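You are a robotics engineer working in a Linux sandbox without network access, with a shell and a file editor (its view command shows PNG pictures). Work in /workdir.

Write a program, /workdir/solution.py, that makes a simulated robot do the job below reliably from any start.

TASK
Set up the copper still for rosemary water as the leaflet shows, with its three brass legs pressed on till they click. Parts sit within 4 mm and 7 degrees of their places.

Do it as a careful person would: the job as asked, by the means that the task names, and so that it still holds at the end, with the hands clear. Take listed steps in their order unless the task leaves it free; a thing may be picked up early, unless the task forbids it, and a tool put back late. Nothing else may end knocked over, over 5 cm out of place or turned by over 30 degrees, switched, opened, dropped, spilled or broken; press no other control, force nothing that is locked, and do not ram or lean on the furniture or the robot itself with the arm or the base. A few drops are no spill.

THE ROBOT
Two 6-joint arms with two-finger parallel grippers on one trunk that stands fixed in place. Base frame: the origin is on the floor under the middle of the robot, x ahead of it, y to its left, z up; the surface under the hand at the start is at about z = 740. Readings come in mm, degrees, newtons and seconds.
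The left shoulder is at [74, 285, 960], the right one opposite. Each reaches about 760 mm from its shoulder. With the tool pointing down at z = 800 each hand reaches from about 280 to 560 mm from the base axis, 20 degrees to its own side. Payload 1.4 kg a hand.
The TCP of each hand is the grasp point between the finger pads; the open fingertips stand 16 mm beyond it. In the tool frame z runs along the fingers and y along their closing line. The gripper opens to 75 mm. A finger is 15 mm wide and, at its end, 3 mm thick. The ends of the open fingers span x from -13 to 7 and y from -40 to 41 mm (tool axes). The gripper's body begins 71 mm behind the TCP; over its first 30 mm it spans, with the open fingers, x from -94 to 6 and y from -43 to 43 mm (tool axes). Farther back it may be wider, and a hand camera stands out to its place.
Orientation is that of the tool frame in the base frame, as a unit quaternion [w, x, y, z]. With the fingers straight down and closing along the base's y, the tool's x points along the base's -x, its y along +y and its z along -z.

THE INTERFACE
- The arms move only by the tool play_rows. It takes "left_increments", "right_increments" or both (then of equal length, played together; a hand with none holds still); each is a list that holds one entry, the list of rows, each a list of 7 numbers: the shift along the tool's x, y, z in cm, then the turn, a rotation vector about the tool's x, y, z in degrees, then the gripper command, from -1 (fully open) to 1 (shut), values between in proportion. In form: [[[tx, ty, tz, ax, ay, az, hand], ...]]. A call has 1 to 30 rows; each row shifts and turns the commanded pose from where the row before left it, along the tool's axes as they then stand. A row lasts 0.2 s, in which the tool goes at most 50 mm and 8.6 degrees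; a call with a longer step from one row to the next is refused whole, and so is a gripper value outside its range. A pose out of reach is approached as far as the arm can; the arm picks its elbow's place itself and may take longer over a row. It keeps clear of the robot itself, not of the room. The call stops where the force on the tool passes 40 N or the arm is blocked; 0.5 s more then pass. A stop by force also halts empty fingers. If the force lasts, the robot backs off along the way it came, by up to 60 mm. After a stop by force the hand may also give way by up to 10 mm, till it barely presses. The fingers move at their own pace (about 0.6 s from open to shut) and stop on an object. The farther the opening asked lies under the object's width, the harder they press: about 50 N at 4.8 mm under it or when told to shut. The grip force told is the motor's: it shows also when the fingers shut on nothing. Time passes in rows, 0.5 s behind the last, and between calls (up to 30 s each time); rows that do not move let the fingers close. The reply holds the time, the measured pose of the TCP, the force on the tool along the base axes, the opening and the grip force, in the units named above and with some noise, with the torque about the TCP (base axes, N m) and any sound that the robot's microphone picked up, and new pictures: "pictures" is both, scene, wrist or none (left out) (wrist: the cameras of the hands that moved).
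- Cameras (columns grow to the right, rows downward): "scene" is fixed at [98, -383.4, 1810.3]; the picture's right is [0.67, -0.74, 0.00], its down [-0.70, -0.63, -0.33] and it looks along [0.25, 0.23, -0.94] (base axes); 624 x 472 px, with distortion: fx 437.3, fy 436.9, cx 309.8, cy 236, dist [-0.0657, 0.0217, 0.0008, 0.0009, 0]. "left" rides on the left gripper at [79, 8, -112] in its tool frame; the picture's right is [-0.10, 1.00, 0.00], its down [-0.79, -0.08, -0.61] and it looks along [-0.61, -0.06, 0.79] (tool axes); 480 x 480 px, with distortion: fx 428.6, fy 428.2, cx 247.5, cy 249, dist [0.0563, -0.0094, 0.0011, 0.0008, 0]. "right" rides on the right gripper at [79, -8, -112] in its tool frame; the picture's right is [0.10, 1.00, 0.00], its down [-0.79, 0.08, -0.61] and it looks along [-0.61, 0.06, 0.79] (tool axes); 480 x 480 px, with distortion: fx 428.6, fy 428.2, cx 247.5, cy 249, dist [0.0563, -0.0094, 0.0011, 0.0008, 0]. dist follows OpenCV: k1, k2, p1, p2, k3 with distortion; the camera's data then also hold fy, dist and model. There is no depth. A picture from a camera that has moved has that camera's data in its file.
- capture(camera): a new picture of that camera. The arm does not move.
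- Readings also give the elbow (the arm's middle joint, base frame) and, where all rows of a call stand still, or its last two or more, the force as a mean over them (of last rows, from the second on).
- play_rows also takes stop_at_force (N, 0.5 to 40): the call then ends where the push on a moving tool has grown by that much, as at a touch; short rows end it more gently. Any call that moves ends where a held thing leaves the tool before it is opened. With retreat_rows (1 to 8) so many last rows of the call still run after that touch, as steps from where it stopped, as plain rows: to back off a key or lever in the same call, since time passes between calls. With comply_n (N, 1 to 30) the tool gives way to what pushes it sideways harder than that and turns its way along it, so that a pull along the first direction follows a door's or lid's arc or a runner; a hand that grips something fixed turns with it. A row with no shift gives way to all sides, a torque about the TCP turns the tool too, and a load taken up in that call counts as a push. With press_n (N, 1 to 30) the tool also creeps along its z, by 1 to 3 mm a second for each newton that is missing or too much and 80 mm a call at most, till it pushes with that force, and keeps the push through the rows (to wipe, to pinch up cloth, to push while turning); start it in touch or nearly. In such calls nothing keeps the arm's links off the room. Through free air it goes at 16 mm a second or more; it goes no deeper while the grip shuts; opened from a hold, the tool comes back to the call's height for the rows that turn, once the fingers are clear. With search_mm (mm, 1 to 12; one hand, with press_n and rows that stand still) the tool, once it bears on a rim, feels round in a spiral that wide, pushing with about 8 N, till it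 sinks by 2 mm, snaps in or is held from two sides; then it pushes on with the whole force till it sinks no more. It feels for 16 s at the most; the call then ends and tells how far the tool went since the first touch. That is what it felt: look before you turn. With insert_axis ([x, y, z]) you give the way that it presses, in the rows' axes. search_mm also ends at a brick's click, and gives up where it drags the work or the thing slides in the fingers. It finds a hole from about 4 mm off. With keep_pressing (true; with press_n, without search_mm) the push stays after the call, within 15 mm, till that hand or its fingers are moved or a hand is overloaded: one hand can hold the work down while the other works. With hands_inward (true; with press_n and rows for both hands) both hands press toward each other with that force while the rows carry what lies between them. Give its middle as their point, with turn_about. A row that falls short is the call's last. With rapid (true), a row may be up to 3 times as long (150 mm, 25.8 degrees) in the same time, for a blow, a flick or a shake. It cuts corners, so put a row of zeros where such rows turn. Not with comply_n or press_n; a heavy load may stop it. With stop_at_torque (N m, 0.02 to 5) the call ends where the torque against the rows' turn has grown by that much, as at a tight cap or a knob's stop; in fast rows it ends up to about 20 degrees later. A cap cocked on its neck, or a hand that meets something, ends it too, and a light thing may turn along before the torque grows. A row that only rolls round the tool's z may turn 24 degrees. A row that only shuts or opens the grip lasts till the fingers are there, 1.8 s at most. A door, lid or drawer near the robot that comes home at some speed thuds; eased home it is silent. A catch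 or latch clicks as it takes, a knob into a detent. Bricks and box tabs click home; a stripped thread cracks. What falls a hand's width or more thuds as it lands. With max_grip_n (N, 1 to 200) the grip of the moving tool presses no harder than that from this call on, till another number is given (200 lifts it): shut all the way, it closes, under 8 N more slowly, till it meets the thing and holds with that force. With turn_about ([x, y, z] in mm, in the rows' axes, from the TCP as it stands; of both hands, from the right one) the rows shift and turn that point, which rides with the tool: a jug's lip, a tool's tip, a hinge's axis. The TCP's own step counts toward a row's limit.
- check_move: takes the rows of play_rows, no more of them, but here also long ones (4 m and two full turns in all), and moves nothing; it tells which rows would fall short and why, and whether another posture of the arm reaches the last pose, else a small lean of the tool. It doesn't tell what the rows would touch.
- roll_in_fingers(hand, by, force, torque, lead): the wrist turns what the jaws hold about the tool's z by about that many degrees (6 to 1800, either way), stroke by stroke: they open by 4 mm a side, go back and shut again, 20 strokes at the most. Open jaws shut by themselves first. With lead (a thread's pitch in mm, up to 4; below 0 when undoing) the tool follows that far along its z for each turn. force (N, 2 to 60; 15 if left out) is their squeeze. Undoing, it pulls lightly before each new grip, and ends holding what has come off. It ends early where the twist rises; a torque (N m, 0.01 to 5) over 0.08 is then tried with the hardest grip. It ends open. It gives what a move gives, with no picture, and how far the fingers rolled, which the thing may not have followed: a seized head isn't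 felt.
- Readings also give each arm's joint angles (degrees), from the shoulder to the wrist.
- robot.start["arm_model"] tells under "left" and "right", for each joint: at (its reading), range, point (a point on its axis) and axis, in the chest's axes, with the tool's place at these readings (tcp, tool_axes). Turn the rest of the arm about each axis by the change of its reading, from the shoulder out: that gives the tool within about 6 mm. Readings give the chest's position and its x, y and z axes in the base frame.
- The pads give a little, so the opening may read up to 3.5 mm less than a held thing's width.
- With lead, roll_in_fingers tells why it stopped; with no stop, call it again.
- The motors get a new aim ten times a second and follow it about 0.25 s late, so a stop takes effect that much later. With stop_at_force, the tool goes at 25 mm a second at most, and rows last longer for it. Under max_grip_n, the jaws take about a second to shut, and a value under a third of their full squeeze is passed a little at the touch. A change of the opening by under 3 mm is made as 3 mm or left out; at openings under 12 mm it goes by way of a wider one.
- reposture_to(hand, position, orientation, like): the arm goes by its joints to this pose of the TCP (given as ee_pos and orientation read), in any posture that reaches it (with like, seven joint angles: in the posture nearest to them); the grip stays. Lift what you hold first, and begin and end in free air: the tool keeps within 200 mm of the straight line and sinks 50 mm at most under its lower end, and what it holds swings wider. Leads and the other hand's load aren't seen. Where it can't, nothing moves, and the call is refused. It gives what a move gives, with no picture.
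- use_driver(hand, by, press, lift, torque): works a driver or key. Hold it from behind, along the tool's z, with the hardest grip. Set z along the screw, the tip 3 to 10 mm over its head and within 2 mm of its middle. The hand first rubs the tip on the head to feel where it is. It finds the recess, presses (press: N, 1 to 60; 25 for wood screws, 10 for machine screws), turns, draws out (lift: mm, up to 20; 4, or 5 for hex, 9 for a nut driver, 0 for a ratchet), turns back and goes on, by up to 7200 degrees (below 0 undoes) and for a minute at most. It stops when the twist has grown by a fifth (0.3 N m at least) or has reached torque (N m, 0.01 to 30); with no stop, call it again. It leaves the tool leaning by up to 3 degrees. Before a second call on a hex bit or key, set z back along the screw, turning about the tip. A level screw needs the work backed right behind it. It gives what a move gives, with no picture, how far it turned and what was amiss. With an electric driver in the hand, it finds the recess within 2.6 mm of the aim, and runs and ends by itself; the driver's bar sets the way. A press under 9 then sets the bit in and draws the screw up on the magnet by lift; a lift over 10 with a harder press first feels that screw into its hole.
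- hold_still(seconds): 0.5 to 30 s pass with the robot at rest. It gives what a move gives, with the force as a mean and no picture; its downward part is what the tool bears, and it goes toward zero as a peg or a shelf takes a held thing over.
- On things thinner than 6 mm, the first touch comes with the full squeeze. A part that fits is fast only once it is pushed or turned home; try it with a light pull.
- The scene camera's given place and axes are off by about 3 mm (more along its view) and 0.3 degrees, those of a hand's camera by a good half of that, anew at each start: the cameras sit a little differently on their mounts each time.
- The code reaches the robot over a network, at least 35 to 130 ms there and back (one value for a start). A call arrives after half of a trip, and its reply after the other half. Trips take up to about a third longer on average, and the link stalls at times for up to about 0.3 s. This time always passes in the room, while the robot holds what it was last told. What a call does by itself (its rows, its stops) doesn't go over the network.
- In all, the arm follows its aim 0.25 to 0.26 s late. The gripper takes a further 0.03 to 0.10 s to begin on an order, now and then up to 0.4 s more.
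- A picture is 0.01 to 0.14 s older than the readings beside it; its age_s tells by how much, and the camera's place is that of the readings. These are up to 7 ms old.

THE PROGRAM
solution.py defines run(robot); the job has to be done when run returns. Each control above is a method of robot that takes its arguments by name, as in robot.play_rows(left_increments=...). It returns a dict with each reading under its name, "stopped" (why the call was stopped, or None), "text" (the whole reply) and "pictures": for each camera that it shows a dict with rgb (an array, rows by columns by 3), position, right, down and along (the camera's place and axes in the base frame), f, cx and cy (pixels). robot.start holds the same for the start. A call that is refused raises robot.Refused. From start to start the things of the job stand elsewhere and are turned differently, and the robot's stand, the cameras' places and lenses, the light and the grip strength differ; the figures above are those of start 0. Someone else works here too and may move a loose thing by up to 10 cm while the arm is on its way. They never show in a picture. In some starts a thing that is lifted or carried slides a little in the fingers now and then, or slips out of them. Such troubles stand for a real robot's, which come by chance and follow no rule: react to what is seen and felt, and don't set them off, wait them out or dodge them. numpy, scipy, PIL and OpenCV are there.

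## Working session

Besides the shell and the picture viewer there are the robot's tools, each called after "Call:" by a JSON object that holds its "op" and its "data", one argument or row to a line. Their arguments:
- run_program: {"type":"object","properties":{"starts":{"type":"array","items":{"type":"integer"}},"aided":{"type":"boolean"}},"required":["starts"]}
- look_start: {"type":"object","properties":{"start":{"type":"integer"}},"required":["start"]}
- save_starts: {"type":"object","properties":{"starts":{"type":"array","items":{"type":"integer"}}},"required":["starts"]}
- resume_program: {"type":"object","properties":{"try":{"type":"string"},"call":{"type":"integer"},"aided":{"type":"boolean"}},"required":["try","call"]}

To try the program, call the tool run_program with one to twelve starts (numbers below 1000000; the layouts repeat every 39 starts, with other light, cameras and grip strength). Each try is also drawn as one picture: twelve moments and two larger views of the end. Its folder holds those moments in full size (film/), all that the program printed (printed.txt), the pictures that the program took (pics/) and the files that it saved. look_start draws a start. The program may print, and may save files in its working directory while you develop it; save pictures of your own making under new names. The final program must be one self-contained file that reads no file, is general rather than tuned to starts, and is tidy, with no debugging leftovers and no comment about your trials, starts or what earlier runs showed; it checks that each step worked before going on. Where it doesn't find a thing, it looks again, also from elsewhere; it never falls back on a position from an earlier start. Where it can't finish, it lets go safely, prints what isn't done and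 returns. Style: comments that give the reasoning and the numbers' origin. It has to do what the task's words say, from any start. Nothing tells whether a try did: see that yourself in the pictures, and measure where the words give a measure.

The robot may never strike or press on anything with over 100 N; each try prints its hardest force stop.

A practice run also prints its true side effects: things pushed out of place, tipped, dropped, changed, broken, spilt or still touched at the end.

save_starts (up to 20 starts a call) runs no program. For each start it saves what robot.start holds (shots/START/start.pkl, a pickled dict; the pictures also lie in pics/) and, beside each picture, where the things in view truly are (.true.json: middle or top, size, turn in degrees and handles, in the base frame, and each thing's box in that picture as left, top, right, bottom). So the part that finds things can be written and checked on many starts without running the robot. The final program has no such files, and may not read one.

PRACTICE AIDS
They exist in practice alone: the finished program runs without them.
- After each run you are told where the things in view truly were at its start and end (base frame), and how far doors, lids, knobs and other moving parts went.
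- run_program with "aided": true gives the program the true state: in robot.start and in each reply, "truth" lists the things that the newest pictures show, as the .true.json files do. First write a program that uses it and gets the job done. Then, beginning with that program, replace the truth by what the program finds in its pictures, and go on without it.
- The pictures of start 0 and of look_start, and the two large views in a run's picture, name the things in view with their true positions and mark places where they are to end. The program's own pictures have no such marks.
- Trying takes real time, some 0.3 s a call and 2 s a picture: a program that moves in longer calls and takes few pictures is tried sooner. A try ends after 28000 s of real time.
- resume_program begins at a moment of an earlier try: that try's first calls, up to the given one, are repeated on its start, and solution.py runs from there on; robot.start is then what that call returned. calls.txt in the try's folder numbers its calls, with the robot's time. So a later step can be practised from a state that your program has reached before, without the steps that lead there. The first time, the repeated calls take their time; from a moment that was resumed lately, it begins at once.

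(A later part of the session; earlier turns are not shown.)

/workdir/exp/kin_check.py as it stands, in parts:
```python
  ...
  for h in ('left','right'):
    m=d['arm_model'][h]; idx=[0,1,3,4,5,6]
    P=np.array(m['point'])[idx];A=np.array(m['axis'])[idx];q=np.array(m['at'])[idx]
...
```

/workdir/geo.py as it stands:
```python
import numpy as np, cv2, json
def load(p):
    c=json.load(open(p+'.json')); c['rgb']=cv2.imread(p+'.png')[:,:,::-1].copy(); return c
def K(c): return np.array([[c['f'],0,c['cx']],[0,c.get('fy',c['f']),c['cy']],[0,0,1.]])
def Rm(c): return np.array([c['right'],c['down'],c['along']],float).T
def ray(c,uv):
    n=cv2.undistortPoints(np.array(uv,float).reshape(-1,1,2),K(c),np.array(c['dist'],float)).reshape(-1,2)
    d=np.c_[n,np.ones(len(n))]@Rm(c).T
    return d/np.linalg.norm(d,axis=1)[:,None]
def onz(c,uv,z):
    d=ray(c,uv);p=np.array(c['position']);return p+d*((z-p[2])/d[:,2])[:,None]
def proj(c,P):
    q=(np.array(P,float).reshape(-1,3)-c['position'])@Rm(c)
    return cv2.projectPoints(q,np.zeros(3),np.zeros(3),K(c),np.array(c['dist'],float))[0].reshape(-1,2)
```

```bash
cd /workdir; head -64 runs/005_start15/printed.txt | cut -c1-125
```

```text
go [ 449.9 -178.4  933.4] [ 0.69 -0.92  0.34] [15.5, 41.4, 0.0, 58.7, 78.9, 89.6, 15.2] [-8.0, -2.6, -2.4] None 2.4
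z1 [ 451.3 -179.7  933.1] [ 0.69 -1.15  0.11] [15.3, 41.4, 0.0, 58.6, 78.7, 89.6, 15.2] [1.7, 0.5, 0.6] None 3.2
z1 [ 450.9 -179.8  932.7] [ 0.57 -1.03  0.11] [15.3, 41.5, 0.0, 58.6, 78.8, 89.6, 15.2] [-4.6, -1.1, -0.9] None 4.0
z1 [ 450.9 -179.   931.4] [ 0.57 -0.92  0.23] [15.4, 41.6, 0.0, 58.7, 78.6, 89.6, 15.2] [3.9, 1.7, 2.1] None 4.8
z1 [ 450.7 -179.   930.7] [ 0.57 -0.8   0.23] [15.5, 41.7, 0.0, 58.8, 78.6, 89.6, 15.2] [-0.5, 0.3, 0.8] None 5.6
z1 [ 449.8 -179.6  929.7] [ 0.46 -0.46  0.23] [15.4, 41.7, 0.0, 59.1, 78.6, 89.6, 15.2] [0.2, 0.2, 1.1] None 6.4
z1 [ 449.4 -179.3  927.8] [ 0.46 -0.34  0.23] [15.4, 41.8, 0.0, 59.4, 78.3, 89.6, 15.2] [-0.1, -0.4, 1.1] None 7.1
z1 [ 449.6 -179.5  926.4] [ 0.46 -0.34  0.23] [15.4, 41.8, 0.0, 59.7, 78.1, 89.6, 15.2] [0.1, -0.8, 1.5] None 7.9
z1 [ 449.4 -179.5  925.1] [ 0.46 -0.34  0.23] [15.4, 41.8, 0.0, 60.0, 77.8, 89.6, 15.2] [-0.6, 0.8, 2.4] None 8.6
z1 [ 449.2 -179.7  923. ] [ 0.46 -0.34  0.23] [15.4, 41.8, 0.0, 60.4, 77.4, 89.6, 15.2] [0.2, -0.1, 1.2] None 9.5
z1 [ 448.9 -179.7  921.6] [ 0.46 -0.23  0.23] [15.4, 41.8, 0.0, 60.7, 77.2, 89.6, 15.2] [0.3, -0.7, 1.6] None 10.2
z1 [ 448.9 -179.8  919.8] [ 0.46 -0.23  0.23] [15.4, 41.8, 0.0, 61.2, 76.8, 89.6, 15.2] [0.7, -0.7, 2.1] None 11.0
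z1 [ 448.7 -179.5  918. ] [ 0.34 -0.11  0.23] [15.4, 41.8, 0.0, 61.6, 76.4, 89.6, 15.2] [-0.1, 0.4, 2.1] None 11.7
z-1 [ 447.9 -179.4  917.7] [0.34 0.11 0.23] [15.5, 41.9, 0.0, 61.6, 76.5, 89.6, 15.3] [-6.5, -1.1, -0.6] None 12.5
z-1 [ 448.3 -179.9  917.9] [0.34 0.   0.23] [15.4, 41.8, 0.0, 61.6, 76.5, 89.6, 15.2] [-3.2, -2.0, -0.9] None 13.2
z-1 [ 448.2 -179.7  917.9] [0.34 0.   0.23] [15.4, 41.8, 0.0, 61.6, 76.5, 89.6, 15.2] [-3.9, -1.0, -1.2] None 14.0
z-1 [ 448.4 -180.   918.3] [ 0.34 -0.11  0.23] [15.4, 41.8, 0.0, 61.5, 76.5, 89.6, 15.2] [-4.5, -1.7, -0.5] None 14.8
z-1 [ 450.9 -179.2  921. ] [ 0.46 -0.46  0.23] [15.4, 42.0, 0.0, 60.5, 76.9, 89.6, 15.2] [-4.8, -1.2, -1.3] None 15.7
z-1 [ 450.5 -180.   921.7] [ 0.46 -0.46  0.11] [15.3, 42.0, 0.0, 60.4, 77.2, 89.7, 15.2] [-7.9, -2.2, -2.8] None 16.5
z-1 [ 450.9 -179.   923.9] [ 0.46 -0.57  0.23] [15.4, 41.9, 0.0, 60.0, 77.4, 89.7, 15.2] [-1.2, 0.0, 0.0] None 17.3
z-1 [ 450.4 -179.3  924.2] [ 0.46 -0.46  0.23] [15.4, 41.9, 0.0, 59.9, 77.6, 89.7, 15.2] [-1.9, -0.3, -1.7] None 18.1
z-1 [ 450.2 -178.9  925.9] [ 0.46 -0.46  0.23] [15.4, 41.9, 0.0, 59.6, 78.0, 89.7, 15.2] [-3.0, -2.4, -1.6] None 18.8
z-1 [ 450.2 -179.3  927.8] [ 0.46 -0.46  0.23] [15.4, 41.9, 0.0, 59.1, 78.4, 89.7, 15.2] [-1.7, -1.1, 0.0] None 19.6
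z-1 [ 449.5 -179.3  927.9] [ 0.46 -0.34  0.23] [15.4, 41.9, 0.0, 59.1, 78.6, 89.7, 15.2] [-3.1, -0.2, -1.1] None 20.3
z-1 [ 450.2 -179.6  930.2] [ 0.46 -0.34  0.23] [15.4, 41.9, 0.0, 58.6, 78.9, 89.7, 15.2] [-3.3, -1.0, -1.0] None 21.1
x1 [ 450.3 -178.3  930.2] [ 0.46 -0.57  0.34] [15.5, 41.9, 0.0, 58.6, 78.8, 89.7, 15.3] [4.4, 1.4, 1.5] None 21.9
x1 [ 448.  -179.4  927.7] [0.34 0.11 0.23] [15.5, 41.9, 0.0, 59.2, 78.8, 89.7, 15.3] [2.7, 0.1, 0.9] None 22.6
x1 [ 446.  -179.4  926.1] [0.23 0.46 0.34] [15.6, 41.9, 0.0, 59.7, 78.8, 89.7, 15.3] [6.9, 2.4, 1.5] None 23.5
x1 [ 444.1 -180.2  924.5] [0.11 1.03 0.34] [15.6, 41.9, 0.0, 60.3, 78.8, 89.7, 15.3] [7.2, 1.7, 2.1] None 24.2
x1 [ 440.9 -180.7  923.2] [-0.11  1.49  0.23] [15.6, 41.6, 0.0, 61.0, 78.8, 89.7, 15.3] [4.4, 1.2, 0.2] None 25.0
x1 [ 440.  -180.9  923.5] [-0.11  1.49  0.23] [15.6, 41.4, 0.0, 61.4, 78.7, 89.7, 15.3] [5.0, 1.5, -0.8] None 25.7
x1 [ 437.3 -181.3  923.1] [-0.11  1.6   0.23] [15.6, 40.7, 0.0, 62.7, 78.2, 89.7, 15.4] [4.2, 1.1, 0.9] None 26.5
x1 [ 435.7 -181.4  924.1] [-0.11  1.49  0.23] [15.7, 40.1, 0.0, 63.3, 78.0, 89.7, 15.5] [4.6, 1.0, 0.6] None 27.2
x1 [ 434.2 -181.5  924. ] [-0.11  1.6   0.23] [15.7, 39.8, 0.0, 64.0, 77.8, 89.7, 15.5] [4.9, 0.7, 1.1] None 28.0
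x1 [ 433.  -181.8  923.5] [-0.11  1.6   0.23] [15.7, 39.4, 0.0, 64.6, 77.5, 89.7, 15.5] [4.8, 0.9, 1.0] None 28.8
x1 [ 432.8 -181.8  924.5] [-0.11  1.49  0.23] [15.7, 39.3, 0.0, 64.6, 77.6, 89.7, 15.5] [4.2, 1.4, 0.3] None 29.5
x1 [ 430.5 -181.9  924.7] [0.   1.49 0.23] [15.8, 38.6, 0.0, 65.7, 77.1, 89.7, 15.6] [4.7, 2.1, 0.8] None 30.3
x-1 [ 430.3 -182.   924.6] [-0.11  1.49  0.23] [15.8, 38.6, 0.0, 65.7, 77.1, 89.7, 15.5] [2.4, 0.7, 0.3] None 31.1
x-1 [ 430.8 -182.1  925.1] [0.   1.38 0.23] [15.7, 38.7, 0.0, 65.5, 77.2, 89.7, 15.5] [-2.9, -1.1, -1.4] None 31.9
x-1 [ 434.5 -180.8  928.2] [0.23 0.46 0.23] [15.8, 38.6, 0.0, 64.7, 77.1, 89.7, 15.5] [1.8, 0.5, -0.9] None 32.6
x-1 [ 437.2 -180.5  930.8] [ 0.34 -0.11  0.23] [15.7, 38.7, 0.0, 63.9, 77.2, 89.7, 15.5] [-2.6, -0.7, -0.7] None 33.4
x-1 [ 440.1 -179.6  933.1] [ 0.46 -0.69  0.23] [15.7, 38.8, 0.0, 63.0, 77.3, 89.7, 15.5] [-4.5, -1.5, -1.5] None 34.2
x-1 [ 440.9 -180.   932.3] [ 0.46 -0.57  0.11] [15.7, 39.0, 0.0, 63.0, 77.3, 89.7, 15.5] [-4.0, -0.9, -1.3] None 34.9
x-1 [ 443.  -179.3  932.3] [ 0.46 -0.69  0.23] [15.7, 39.5, 0.0, 62.1, 77.6, 89.7, 15.5] [-2.0, -0.6, -0.4] None 35.8
x-1 [ 443.9 -179.2  932. ] [ 0.46 -0.57  0.11] [15.7, 40.0, 0.0, 61.4, 77.9, 89.7, 15.5] [-4.8, -0.7, -1.6] None 36.6
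x-1 [ 445.4 -178.8  931.6] [ 0.46 -0.57  0.11] [15.6, 40.4, 0.0, 60.8, 78.1, 89.7, 15.5] [-4.7, -0.7, -1.0] None 37.3
x-1 [ 447.  -178.9  931.6] [ 0.46 -0.69  0.11] [15.6, 40.8, 0.0, 60.1, 78.3, 89.7, 15.5] [-3.8, -1.3, -0.6] None 38.1
x-1 [ 447.5 -178.7  931.7] [ 0.46 -0.69  0.11] [15.6, 41.0, 0.0, 59.8, 78.5, 89.7, 15.5] [-4.3, -0.8, -2.3] None 38.8
x-1 [ 449.7 -178.6  931.6] [ 0.46 -0.69  0.  ] [15.5, 41.6, 0.0, 58.8, 78.8, 89.7, 15.5] [-5.0, -0.9, -1.5] None 39.6
y1 [ 450.3 -177.7  931.7] [ 0.46 -0.69  0.11] [15.6, 41.8, 0.0, 58.4, 79.0, 89.7, 15.5] [-4.2, -0.9, -1.2] None 40.3
y1 [ 450.3 -177.   931.5] [ 0.46 -0.69  0.23] [15.7, 41.9, 0.0, 58.2, 79.1, 89.7, 15.5] [-6.8, -3.1, -1.8] None 41.1
y1 [ 451.2 -176.2  931.8] [ 0.46 -0.69  0.23] [15.8, 42.2, 0.0, 57.7, 79.3, 89.7, 15.6] [-3.5, -1.1, 0.0] None 41.9
y1 [ 451.4 -175.2  932. ] [ 0.46 -0.69  0.23] [15.9, 42.5, 0.0, 57.2, 79.6, 89.7, 15.7] [-4.8, -0.4, -2.0] None 42.6
y1 [ 451.  -174.3  932.2] [ 0.46 -0.57  0.23] [16.0, 42.5, 0.0, 57.2, 79.6, 89.7, 15.8] [-4.6, -1.0, -2.1] None 43.4
y1 [ 451.5 -172.8  932.7] [ 0.46 -0.57  0.23] [16.2, 42.7, 0.0, 56.6, 79.9, 89.7, 16.0] [-6.4, -2.1, -1.5] None 44.1
y1 [ 451.5 -170.5  932.2] [ 0.46 -0.57  0.34] [16.4, 42.9, 0.0, 56.4, 80.0, 89.7, 16.2] [-7.9, -2.8, -2.5] None 44.9
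y1 [ 451.4 -169.1  932.3] [ 0.57 -0.69  0.34] [16.6, 42.9, 0.0, 56.4, 79.9, 89.6, 16.4] [-1.9, -1.4, 0.1] None 45.6
y1 [ 450.2 -167.7  932.3] [ 0.46 -0.57  0.23] [16.8, 42.9, 0.0, 56.3, 80.0, 89.6, 16.6] [-4.0, -1.9, -1.1] None 46.4
y1 [ 450.4 -165.6  932.4] [ 0.57 -0.57  0.23] [17.1, 43.0, 0.0, 56.1, 80.1, 89.6, 16.8] [-4.3, -1.5, -1.1] None 47.1
y1 [ 450.4 -164.6  931.4] [ 0.46 -0.46  0.23] [17.2, 43.3, 0.0, 55.9, 80.2, 89.6, 17.0] [-8.7, -2.9, -2.7] None 48.0
y1 [ 451.  -163.3  932. ] [ 0.57 -0.57  0.23] [17.3, 43.5, 0.0, 55.6, 80.3, 89.6, 17.1] [-5.2, -1.7, -2.0] None 48.8
y-1 [ 451.5 -163.3  932.5] [ 0.57 -0.69  0.23] [17.3, 43.4, 0.0, 55.5, 80.2, 89.6, 17.1] [-0.1, -0.5, -0.1] None 49.5
y-1 [ 451.8 -164.   932.3] [ 0.57 -0.69  0.23] [17.2, 43.4, 0.0, 55.4, 80.3, 89.6, 17.0] [-2.3, -0.7, 0.2] None 50.3
y-1 [ 452.  -164.5  932.3] [ 0.57 -0.69  0.11] [17.1, 43.5, 0.0, 55.4, 80.3, 89.6, 17.0] [0.6, 0.7, 0.0] None 51.0
```

```bash
cd /workdir; mkdir -p src; cat > src/a_kin.py <<'E'
import numpy as np
import cv2
from scipy.spatial.transform import Rotation

# ----------------------------------------------------------------------------------------------
# Poses are 4x4 matrices (mm), angles are degrees.
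# ----------------------------------------------------------------------------------------------
X, Y, Z = np.eye(3)
RAD = np.pi / 180
DOWN = np.diag([-1.0, 1, -1])       # the tool with its fingers down, closing along the base's y


def rot(vector):
    return Rotation.from_rotvec(vector, degrees=True).as_matrix()


def rotvec(matrix):
    return Rotation.from_matrix(matrix).as_rotvec(degrees=True)


def pose(R=np.eye(3), p=(0, 0, 0)):
    R, p = np.asarray(R, float), np.asarray(p, float)
    T = np.zeros(np.broadcast_shapes(R.shape[:-2], p.shape[:-1]) + (4, 4))
    T[..., :3, :3], T[..., :3, 3], T[..., 3, 3] = R, p, 1
    return T


def inv(T):
    R = np.swapaxes(T[..., :3, :3], -1, -2)
    return pose(R, -(R @ T[..., :3, 3:])[..., 0])


def apply(T, points):
    return np.asarray(points, float) @ np.swapaxes(T[..., :3, :3], -1, -2) + (
        T[:3, 3] if T.ndim == 2 else T[..., None, :3, 3])


def shifted(T, by):
    return pose(T[..., :3, :3], T[..., :3, 3] + by)


def nudged(T, step):
    """T shifted by step[:3] and turned about its own origin by step[3:], in the outer axes."""
    return pose(rot(step[3:]) @ T[:3, :3], T[:3, 3] + step[:3])


def gap(A, B):
    """The step that takes A to B."""
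    return np.r_[B[:3, 3] - A[:3, 3], rotvec(B[:3, :3] @ A[:3, :3].T)]


def norm(v):
    return np.linalg.norm(v, axis=-1)


def unit(v):
    return v / np.maximum(norm(v), 1e-9)[..., None]


def angle(a, b):
    return np.degrees(np.arccos(np.clip(np.sum(unit(a) * unit(b), -1), -1, 1)))


def swing(a, b):
    """The shortest turn that takes direction a to direction b."""
    axis = np.cross(a, b)
    if norm(axis) < 1e-9:
        axis = np.cross(a, X if abs(unit(a)[0]) < 0.9 else Y)
    return rot(unit(axis) * angle(a, b))


def skew(v):
    return np.array([[0, -v[2], v[1]], [v[2], 0, -v[0]], [-v[1], v[0], 0]])


# ----------------------------------------------------------------------------------------------
# The arm. These figures are robot.start["arm_model"] turned to the readings HOME. The two arms
# are alike but for the sense of joints 1, 5 and 6; the code counts as the right arm does.
# ----------------------------------------------------------------------------------------------
HOME = np.array([0.0, 0, 90, 90, 90, 0])
POINTS = np.array([[0.0, 0, 0], [20, 0, 0], [20, 0, 264], [265, 0, 324], [265, 0, 250], [265, 0, 250]])
AXES = np.array([Z, Y, Y, Y, -X, -Z])
TCP_HOME = pose(DOWN, [221, 0, 83.7])
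SHOULDER = {"left": np.array([60.0, 300, 960]), "right": np.array([60.0, -300, 960])}
LOW = np.array([-140.0, -88, 2, -88, 2, -118])
HIGH = np.array([140.0, 118, 175, 88, 178, 118])


def forward(side, q):
    """The tool's pose at joint angles q, and each joint's point and axis."""
    q = np.asarray(q, float)
    T = pose(np.broadcast_to(np.eye(3), q.shape[:-1] + (3, 3)), SHOULDER[side])
    points, axes = [], []
    for j in range(6):
        points.append(T[..., :3, :3] @ POINTS[j] + T[..., :3, 3])
        axes.append(T[..., :3, :3] @ AXES[j])
        a, K = (q[..., j, None, None] - HOME[j]) * RAD, skew(AXES[j])
        R = np.eye(3) + np.sin(a) * K + (1 - np.cos(a)) * (K @ K)
        T = T @ pose(R, POINTS[j] - R @ POINTS[j])
    return T @ TCP_HOME, np.stack(points, -2), np.stack(axes, -2)


def inverse(side, T):
    """Joint angles (elbow up) for tool poses T; nan where out of reach.

    Joints 2 to 4 are parallel and the axes of 5 and 6 meet, so that point lies in the upright
    plane through the shoulder, which gives joint 1; the rest is a triangle in that plane."""
    R = T[..., :3, :3]
    wrist = T[..., :3, 3] + R @ (DOWN @ (POINTS[5] - TCP_HOME[:3, 3])) - SHOULDER[side]
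    q1 = np.arctan2(wrist[..., 1], wrist[..., 0])
    out = np.stack([np.cos(q1), np.sin(q1), 0 * q1], -1)
    across = np.cross(Z, out)
    lateral = np.einsum("...i,...ij->...j", across, R)
    q5 = np.arccos(np.clip(lateral[..., 2], -1, 1))
    q6 = np.arctan2(lateral[..., 0], lateral[..., 1])
    pitch = np.arctan2(-np.sum(R[..., 2] * out, -1), -R[..., 2, 2])
    drop, upper = POINTS[3, 2] - POINTS[4, 2], POINTS[2, 2]
    fore = POINTS[3] - POINTS[2]
    r = np.sum(wrist * out, -1) + drop * np.sin(pitch) - POINTS[1, 0]
    z = wrist[..., 2] + drop * np.cos(pitch)
    cosine = (r * r + z * z - upper ** 2 - fore @ fore) / (2 * upper * norm(fore))
    bend = np.arccos(np.where(abs(cosine) <= 1, cosine, np.nan))
    q2 = np.arctan2(r, z) - np.arctan2(norm(fore) * np.sin(bend), upper + norm(fore) * np.cos(bend))
    q3 = bend + np.arctan2(fore[2], fore[0])
    q = np.degrees(np.stack([q1, q2, q3, pitch + np.pi - q2 - q3, np.pi - q5, q6], -1))
    return q


def slack(q):
    """Degrees left to the nearest joint's end."""
    return np.nan_to_num(np.minimum(q - LOW, HIGH - q).min(-1), nan=-99)
E
python3 - <<'E'
exec(open('/workdir/src/a_kin.py').read())
import pickle
np.set_printoptions(precision=2,suppress=True,linewidth=200)
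rng=np.random.default_rng(0)
q=rng.uniform([-60,0,30,-60,30,-100],[60,60,120,80,150,100],(5,6))
T=forward('right',q)[0]
print(q);print(inverse('right',T))
d=pickle.load(open('/workdir/shots/0/start.pkl','rb'))
for h in ('left','right'):
    o=d[h+'_orientation'];T=pose(Rotation.from_quat(o,scalar_first=True).as_matrix(),d[h+'_ee_pos']);print(inverse(h,T),d[h+'_joint angles'])
E
```

```text
[[ 16.44  16.19  33.69 -57.69 127.59  82.55]
 [ 12.8   43.77  78.93  70.91 127.9  -99.45]
 [ 42.89   2.02  95.67 -35.41 133.58   8.29]
 [-24.03  25.36  32.55 -42.6  110.47  29.44]
 [ 13.85  23.02 119.75  77.32 112.27  30.09]]
[[ 16.44  16.19  33.69 302.31  52.41  82.55]
 [ 12.8   43.77  78.93  70.91  52.1  -99.45]
 [ 42.89   2.02  95.67 -35.41  46.42   8.29]
 [-24.03  25.36  32.55 -42.6   69.53  29.44]
 [ 13.85  23.02 119.75  77.32  67.73  30.09]]
[-46.81  22.08  79.86  77.19  90.43 -46.58] [46.8, 22.1, 0.0, 79.8, 77.2, 90.5, 46.5]
[  5.52  -0.63 107.62  74.21  90.69   5.28] [5.5, -0.6, 0.0, 107.6, 74.3, 89.3, 5.3]
```

```bash
cd /workdir; python3 - <<'E'
s=open('src/a_kin.py').read()
s=s.replace("""pitch + np.pi - q2 - q3, np.pi - q5, q6], -1))
    return q
""","""pitch + np.pi - q2 - q3, q5, q6], -1))
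    return (q + 180) % 360 - 180
""")
open('src/a_kin.py','w').write(s)
E
cat > exp/drive.py <<'E'
import pickle, time
np.set_printoptions(precision=2,suppress=True,linewidth=200)
def reading(r,h): return pose(Rotation.from_quat(r[h+'_orientation'],scalar_first=True).as_matrix(),r[h+'_ee_pos'])
class Drv:
    def __init__(s,robot):
        s.robot=robot;s.r=robot.start;s.cmd={h:reading(s.r,h) for h in ('left','right')};s.g={'left':-1,'right':-1};s.log=[]
    def path(s,h,Ts,pics=None,tag='',**kw):
        rows=[];T=s.cmd[h]
        for U in Ts:
            rows.append([float(v) for v in (*(T[:3,:3].T@(U[:3,3]-T[:3,3])/10),*rotvec(T[:3,:3].T@U[:3,:3]),s.g[h])]);T=U
        s.cmd[h]=T
        for i in range(0,len(rows),30):
            k=dict(kw)
            if pics and i+30>=len(rows): k['pictures']=pics
            s.r=s.robot.play_rows(**{h+'_increments':[rows[i:i+30]]},**k)
            if s.r['stopped']: print('STOP',s.r['stopped']); s.cmd[h]=reading(s.r,h); break
        s.log.append(dict(r=dict(s.r),cmd=s.cmd[h].copy(),h=h,tag=tag))
    def joint(s,h,T,pics=None,tag='',still=1):
        q0=inverse(h,s.cmd[h]);q1=inverse(h,T)
        n=1
        while True:
            Ts=forward(h,q0+(q1-q0)*np.linspace(0,1,n+1)[:,None])[0]
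            if max(max(norm(gap(a,b)[:3])/40,norm(gap(a,b)[3:])/8) for a,b in zip(Ts,Ts[1:]))<1: break
            n+=1
        s.path(h,list(Ts[1:])+[Ts[-1]]*still,pics,tag)
    def line(s,h,T,step=20,pics=None,tag='',still=1,**kw):
        A=s.cmd[h];d=gap(A,T);n=int(max(1,np.ceil(max(norm(d[:3])/step,norm(d[3:])/8))))
        s.path(h,[nudged(A,d*k/n) for k in range(1,n+1)]+[T]*still,pics,tag,**kw)
    def grip(s,h,g,pics=None,**kw):
        s.g[h]=g;s.path(h,[s.cmd[h]]*2,pics,'grip',**kw)
    def save(s): pickle.dump(s.log,open('log.pkl','wb'))
def tool(p,yaw,pitch,roll=0,spin=0): return pose(rot([0,0,yaw])@rot([0,-pitch,0])@rot([roll,0,0])@DOWN@rot([0,0,spin]),p)
def azim(h,p): return np.degrees(np.arctan2(*(np.array(p)[:2]-SHOULDER[h][:2])[::-1]))
def park(h): return pose(DOWN,[270,330 if h=='left' else -330,1000])
E
cat src/a_kin.py exp/drive.py > solution.py; cat >> solution.py <<'E'
def run(robot):
    D=Drv(robot);rng=np.random.default_rng(1)
    for h in ('left','right'): D.joint(h,park(h))
    pl=[t for t in robot.start['truth'] if t['name']=='still plinth'][0]['centre']
    for h in ('left','right'):
        k=0
        while k<36:
            c=np.array([pl[0]+rng.uniform(-30,30),pl[1]+rng.uniform(-60,60),768])
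            R=tool([0,0,0],azim(h,c)+rng.uniform(-45,45),rng.uniform(-25,30),rng.uniform(-20,20),rng.uniform(-40,40))[:3,:3]
            d=rng.uniform(230,400)
            p=c-R@(np.array([79,0,-112])+d*unit(np.array([-0.45,0,0.89])))
            T=pose(R,p)
            if slack(inverse(h,T))<5 or p[2]<880 or p[0]>pl[0]+80 or p[0]<220: continue
            if (h=='left' and p[1]<-100) or (h=='right' and p[1]>100): continue
            D.joint(h,T,'wrist','cal');k+=1
            if k%6==0:
                for i in range(2):
                    T=nudged(T,np.r_[rng.normal(0,3,3),rng.normal(0,.5,3)]);D.line(h,T,pics='wrist',tag='small')
        D.joint(h,park(h))
    D.save()
E
```

```text
(no output)
```

Call:
{"op": "run_program", "data": {
  "starts": [22,15],
  "aided": true
}}

```text
start 22: the program ran to its end; ended at 175 s after 100 calls; force stops 0; side effects: none; picture: runs/006_start22/film.png
truly, at the start (base frame, mm): still plinth middle [393.0, -90.0, 764.0], turned -90.0 degrees; copper boiler middle [453.0, 132.0, 783.0], turned -90.0 degrees; red seal middle [338.0, 135.0, 753.0], turned -90.0 degrees; copper column middle [490.0, 300.0, 779.0], turned 156.0 degrees; herb basket middle [246.0, 142.0, 780.0], turned -90.0 degrees; red seal middle [256.0, 282.0, 753.0], turned -99.0 degrees; copper dome middle [389.0, 238.0, 779.0], turned -152.0 degrees; blue bottle middle [207.0, -129.0, 775.0], turned 116.0 degrees; drip cone middle [304.0, -444.0, 764.0], turned -131.0 degrees; cooler cradle middle [450.0, -322.0, 756.0], turned -90.0 degrees; copper cooler middle [481.0, -464.0, 778.0], turned 131.0 degrees; copper coil middle [223.0, -516.0, 787.0], turned -97.0 degrees; arched pipe middle [253.0, -90.0, 785.0], turned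 -90.0 degrees; dial thermometer middle [345.0, -523.0, 755.0], turned 81.0 degrees; brass leg middle [333.0, -280.0, 798.0], turned -90.0 degrees; brass leg middle [333.0, -326.0, 798.0], turned -90.0 degrees
truly, at the end (base frame, mm): still plinth middle [393.0, -90.0, 764.0], turned -90.0 degrees; copper boiler middle [453.0, 132.0, 783.0], turned -90.0 degrees; red seal middle [338.0, 135.0, 753.0], turned -90.0 degrees; copper column middle [490.0, 300.0, 779.0], turned 156.0 degrees; herb basket middle [246.0, 142.0, 780.0], turned -90.0 degrees; red seal middle [256.0, 282.0, 753.0], turned -99.0 degrees; copper dome middle [389.0, 238.0, 779.0], turned -152.0 degrees; blue bottle middle [207.0, -129.0, 775.0], turned 116.0 degrees; drip cone middle [304.0, -444.0, 764.0], turned -131.0 degrees; cooler cradle middle [450.0, -322.0, 756.0], turned -90.0 degrees; copper cooler middle [481.0, -464.0, 778.0], turned 131.0 degrees; arched pipe middle [253.0, -90.0, 785.0], turned -90.0 degrees; dial thermometer middle [345.0, -523.0, 755.0], turned 81.0 degrees; brass leg middle [333.0, -280.0, 798.0], turned -90.0 degrees; brass leg middle [333.0, -326.0, 798.0], turned -90.0 degrees; brass leg middle [333.0, -372.0, 798.0], turned -90.0 degrees

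start 15: the program ran to its end; ended at 172 s after 100 calls; force stops 0; side effects: none; picture: runs/006_start15/film.png
truly, at the start (base frame, mm): still plinth middle [493.0, -40.0, 764.0], turned -90.0 degrees; copper boiler middle [553.0, 182.0, 783.0], turned -90.0 degrees; red seal middle [438.0, 185.0, 753.0], turned -90.0 degrees; copper column middle [574.0, 353.0, 779.0], turned -179.0 degrees; herb basket middle [346.0, 192.0, 780.0], turned -90.0 degrees; red seal middle [393.0, 290.0, 753.0], turned 164.0 degrees; copper dome middle [490.0, 315.0, 779.0], turned 164.0 degrees; blue bottle middle [323.0, -221.0, 775.0], turned -180.0 degrees; drip cone middle [334.0, -468.0, 756.0], turned -66.0 degrees; cooler cradle middle [589.0, -277.0, 756.0], turned -92.0 degrees; copper cooler middle [616.0, -426.0, 778.0], turned 158.0 degrees; copper coil middle [541.0, -470.0, 787.0], turned 176.0 degrees; arched pipe middle [353.0, -40.0, 785.0], turned -90.0 degrees; dial thermometer middle [484.0, -403.0, 763.0], turned 156.0 degrees; brass leg middle [433.0, -230.0, 798.0], turned -90.0 degrees; brass leg middle [433.0, -276.0, 798.0], turned -90.0 degrees
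truly, at the end (base frame, mm): still plinth middle [493.0, -40.0, 764.0], turned -90.0 degrees; copper boiler middle [553.0, 182.0, 783.0], turned -90.0 degrees; red seal middle [438.0, 185.0, 753.0], turned -90.0 degrees; copper column middle [574.0, 353.0, 779.0], turned -179.0 degrees; herb basket middle [346.0, 192.0, 780.0], turned -90.0 degrees; red seal middle [393.0, 290.0, 753.0], turned 164.0 degrees; copper dome middle [490.0, 315.0, 779.0], turned 164.0 degrees; blue bottle middle [323.0, -221.0, 775.0], turned -180.0 degrees; drip cone middle [334.0, -468.0, 756.0], turned -66.0 degrees; cooler cradle middle [589.0, -277.0, 756.0], turned -92.0 degrees; copper cooler middle [616.0, -426.0, 778.0], turned 158.0 degrees; copper coil middle [541.0, -470.0, 787.0], turned 176.0 degrees; arched pipe middle [353.0, -40.0, 785.0], turned -90.0 degrees; dial thermometer middle [484.0, -403.0, 763.0], turned 156.0 degrees; brass leg middle [433.0, -230.0, 798.0], turned -90.0 degrees; brass leg middle [433.0, -276.0, 798.0], turned -90.0 degrees
```

```bash
cd /workdir; cat > exp/ov0.py <<'E'
import pickle,sys,numpy as np,cv2
sys.path.insert(0,'.')
from geo import *
L=[l for l in pickle.load(open(sys.argv[1]+'/log.pkl','rb')) if l['tag']=='cal']
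ims=[]
for l in L[:4]+L[36:40]:
    c=l['r']['pictures'][l['h']];im=c['rgb'][:,:,::-1].copy()
    pl=np.array([t for t in l['r']['truth'] if t['name']=='still plinth'][0]['centre'])
    def poly(P):
        P=np.array(P,float);Q=np.concatenate([np.linspace(a,b,30) for a,b in zip(P,np.roll(P,-1,0))])
        Q=Q[((Q-c['position'])@c['along'])>0.6*np.linalg.norm(Q-c['position'],axis=1)]
        for u in proj(c,Q): cv2.circle(im,tuple(int(v) for v in u),1,(255,255,0),-1)
    poly([[pl[0]+a*65,pl[1]+b*135,768] for a,b in((1,1),(1,-1),(-1,-1),(-1,1))])
    poly([[pl[0]-35+a*160,pl[1]+b*400,748] for a,b in((1,1),(1,-1),(-1,-1),(-1,1))])
    ims.append(im[::-1,::-1])
cv2.imwrite('v/o.png',np.vstack([np.hstack(ims[:4]),np.hstack(ims[4:])]))
E
python3 exp/ov0.py runs/006_start22
```

```text
(no output)
```

View /workdir/v/o.png

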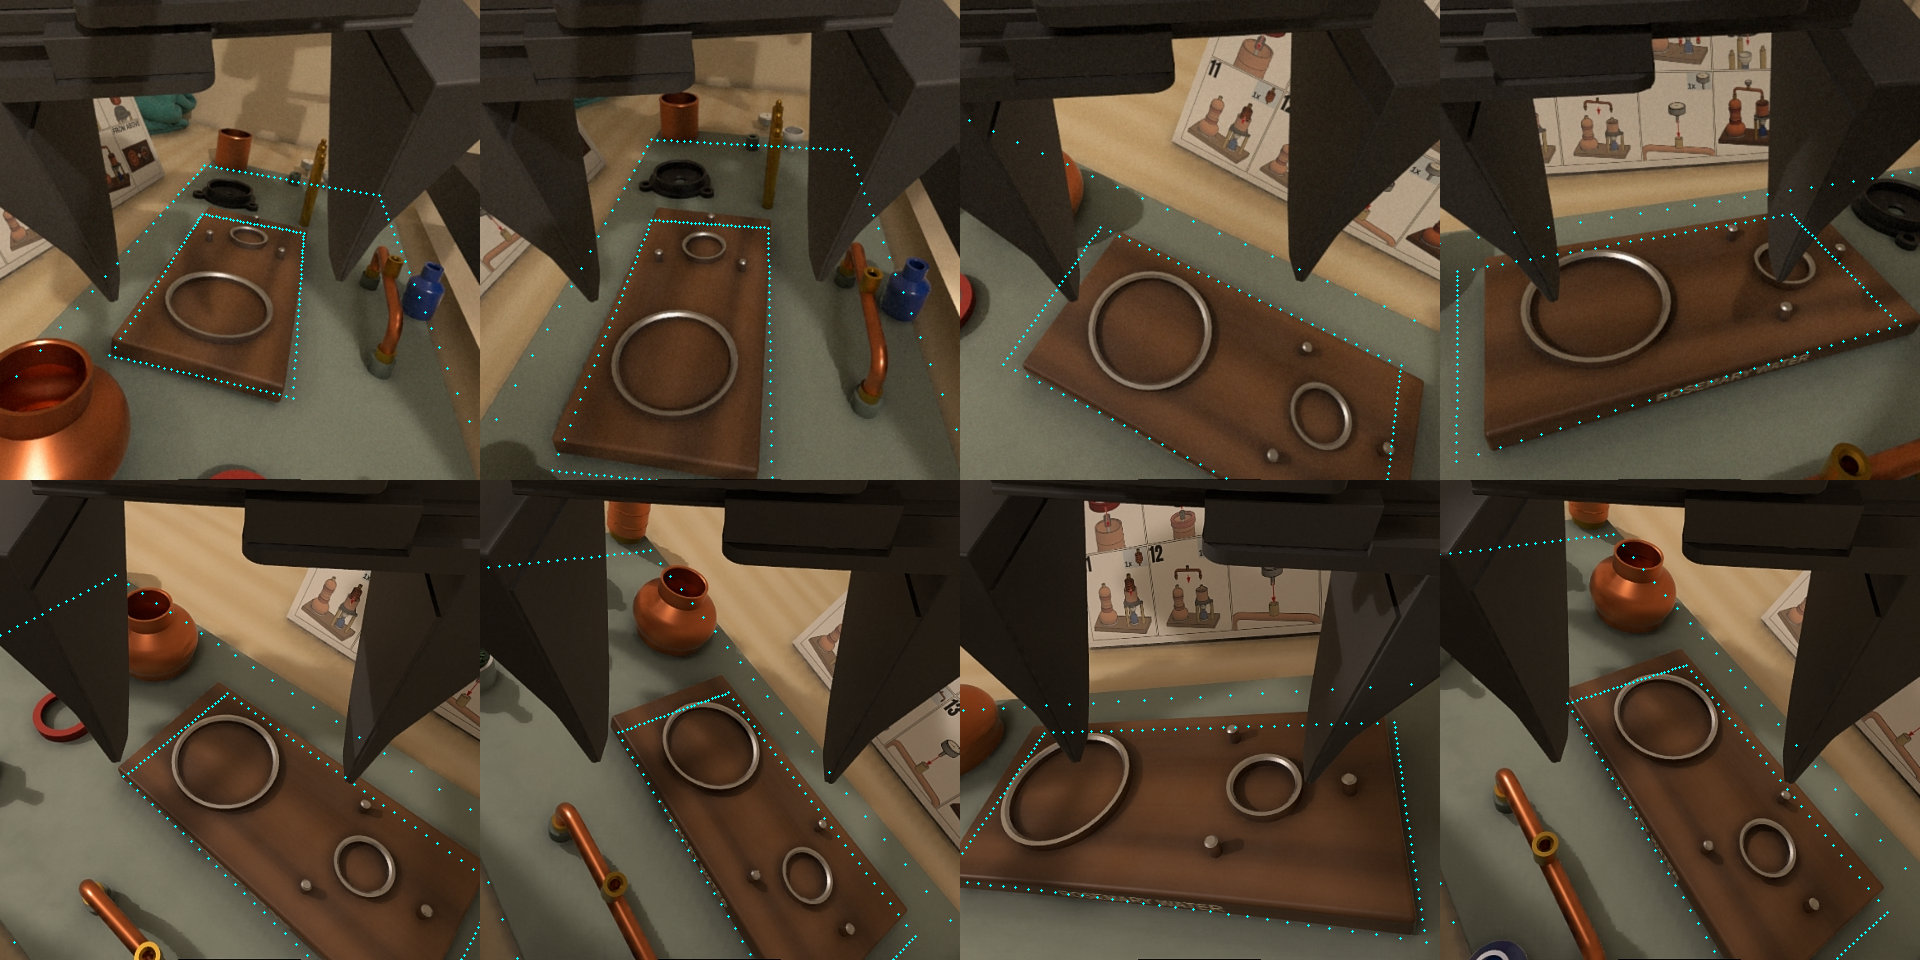

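```bash
cd /workdir; python3 - <<'E'
import cv2,numpy as np
ims=[]
for i in range(0,39,2):
    h='left' if i%4==0 else 'right'
    ims.append(cv2.resize(cv2.imread(f'shots/{i}/pics/000_{h}.png')[::-1,::-1],(320,320),interpolation=cv2.INTER_AREA))
cv2.imwrite('v/o.png',np.vstack([np.hstack(ims[k:k+5]) for k in range(0,20,5)]))
import matplotlib
E
python3 -c "import torch" ; python3 -c "import sklearn"; python3 -c "import numba"; which gcc; pip list 2>/dev/null | head -30
```

```text
Traceback (most recent call last):
  File "<stdin>", line 7, in <module>
ModuleNotFoundError: No module named 'matplotlib'
Traceback (most recent call last):
  File "<string>", line 1, in <module>
    import torch
ModuleNotFoundError: No module named 'torch'
Traceback (most recent call last):
  File "<string>", line 1, in <module>
    import sklearn
ModuleNotFoundError: No module named 'sklearn'
Traceback (most recent call last):
  File "<string>", line 1, in <module>
    import numba
ModuleNotFoundError: No module named 'numba'
which: no gcc in (/usr/local/sbin:/usr/local/bin:/usr/sbin:/usr/bin:/sbin:/bin)
```

View /workdir/v/o.png

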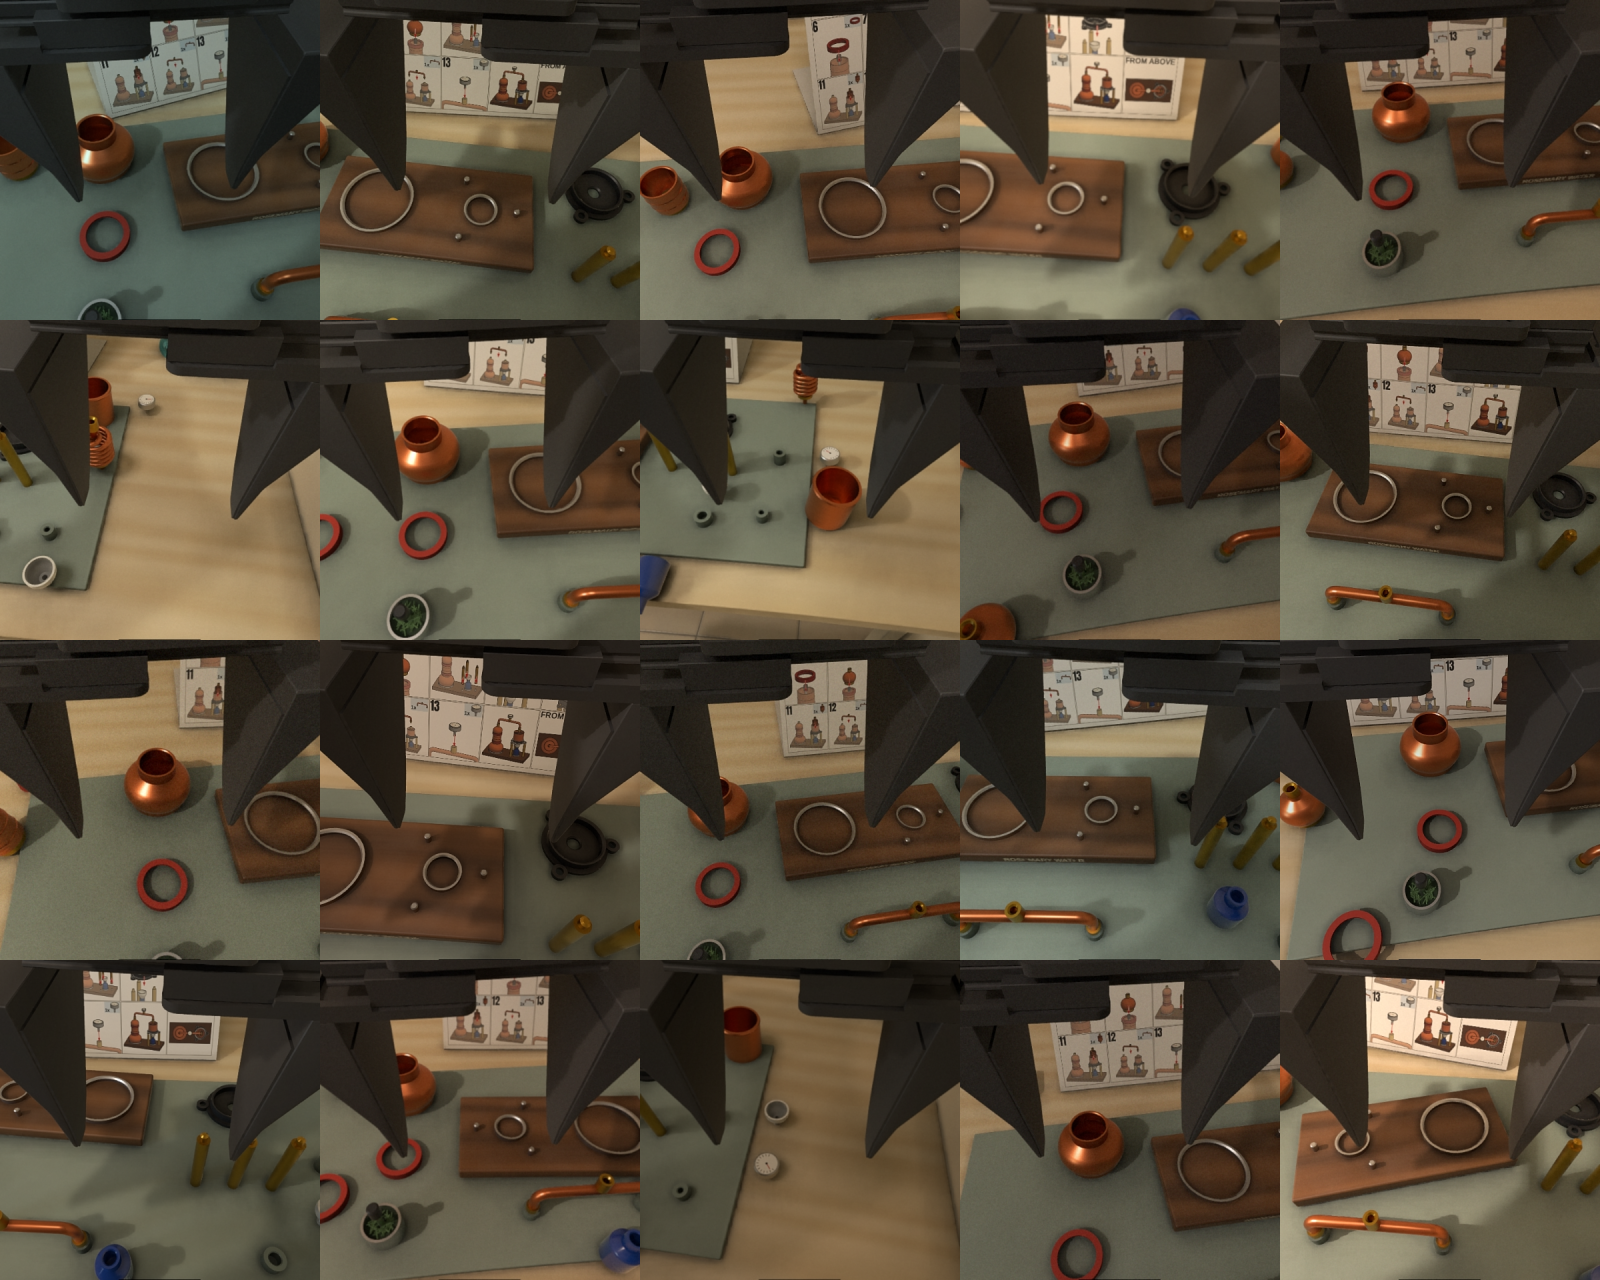

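```bash
cd /workdir; python3 - <<'E'
import cv2,numpy as np
def f(p,pts):
    im=cv2.GaussianBlur(cv2.imread('runs/004_start15/pics/'+p+'.png')[::-1,::-1,::-1].astype(np.float32),(0,0),1.5)
    def ft(c): c=c+4;return np.array([np.log(c.mean(-1)),np.log(c[...,0]/c[...,1]),np.log(c[...,1]/c[...,2])])
    g=ft(np.median(np.r_[im[:20].reshape(-1,3),im[60:150,:60].reshape(-1,3),im[100:150,400:].reshape(-1,3)],0))
    print(p,'grip',g.round(2))
    for n,(x,y) in pts.items(): print('   ',n,im[y,x].round(),(ft(im[y,x])-g).round(2))
f('102_right',dict(mat=(300,420),table=(450,150),plinth=(380,310),boiler=(275,180),seal=(165,248),basket=(50,265),ring=(420,275),pipe=(230,385),brass=(275,425),herb=(45,236)))
f('057_right',dict(mat=(100,250),table=(100,440),blue=(210,340),brass=(325,150),plinth=(190,120)))
f('064_right',dict(cone=(215,335),inner=(250,315),table=(350,400),cloth=(200,70),mat=(50,350)))
f('073_right',dict(cradle=(200,350),c2=(170,290),leaf=(250,130)))
f('035_left',dict(mat=(350,300),basket=(245,395),knob=(245,305),herb=(220,350),seal=(180,260),seal2=(140,220),table=(420,440)))
E
```

```text
102_right grip [3.42 0.14 0.24]
    mat [88. 41. 15.] [0.53 0.58 0.63]
    table [33. 28. 21.] [0.01 0.   0.01]
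    plinth [39. 38. 27.] [ 0.23 -0.1   0.07]
    boiler [27. 18.  9.] [-0.33  0.19  0.33]
    seal [125. 127. 108.] [ 1.39 -0.15 -0.08]
    basket [155. 138. 111.] [ 1.51 -0.02 -0.02]
    ring [61. 39. 21.] [0.37 0.28 0.31]
    pipe [125. 127. 108.] [ 1.4  -0.15 -0.08]
    brass [113. 115.  96.] [ 1.3  -0.15 -0.07]
    herb [134. 137. 118.] [ 1.47 -0.16 -0.09]
057_right grip [3.48 0.15 0.24]
    mat [39. 33. 24.] [0.1  0.01 0.03]
    table [206. 179. 137.] [ 1.7  -0.01  0.02]
    blue [23. 35. 70.] [ 0.37 -0.51 -0.88]
    brass [66. 50.  7.] [0.33 0.11 1.37]
    plinth [89. 62. 42.] [0.75 0.2  0.12]
064_right grip [3.61 0.1  0.18]
    cone [156. 146. 130.] [ 1.39 -0.05 -0.06]
    inner [102.  95.  85.] [ 0.98 -0.04 -0.07]
    table [152. 127.  88.] [1.23 0.07 0.17]
    cloth [41. 68. 55.] [ 0.46 -0.57  0.02]
    mat [97. 99. 83.] [ 0.96 -0.13  0.  ]
073_right grip [3.6  0.09 0.17]
    cradle [13. 11.  9.] [-0.89 -0.02  0.01]
    c2 [29. 26. 21.] [-0.22  0.01 -0.  ]
    leaf [158. 144. 122.] [ 1.38 -0.01 -0.01]
035_left grip [3.92 0.23 0.22]
    mat [137. 103.  70.] [0.76 0.04 0.16]
    basket [124.  63.  31.] [0.43 0.42 0.43]
    knob [102.  37.   9.] [0.06 0.74 0.91]
    herb [60. 39.  8.] [-0.24  0.18  1.08]
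    seal [225. 175. 126.] [1.27 0.02 0.1 ]
    seal2 [222. 168. 115.] [1.23 0.05 0.15]
    table [155. 143. 116.] [ 1.04 -0.15 -0.01]
```

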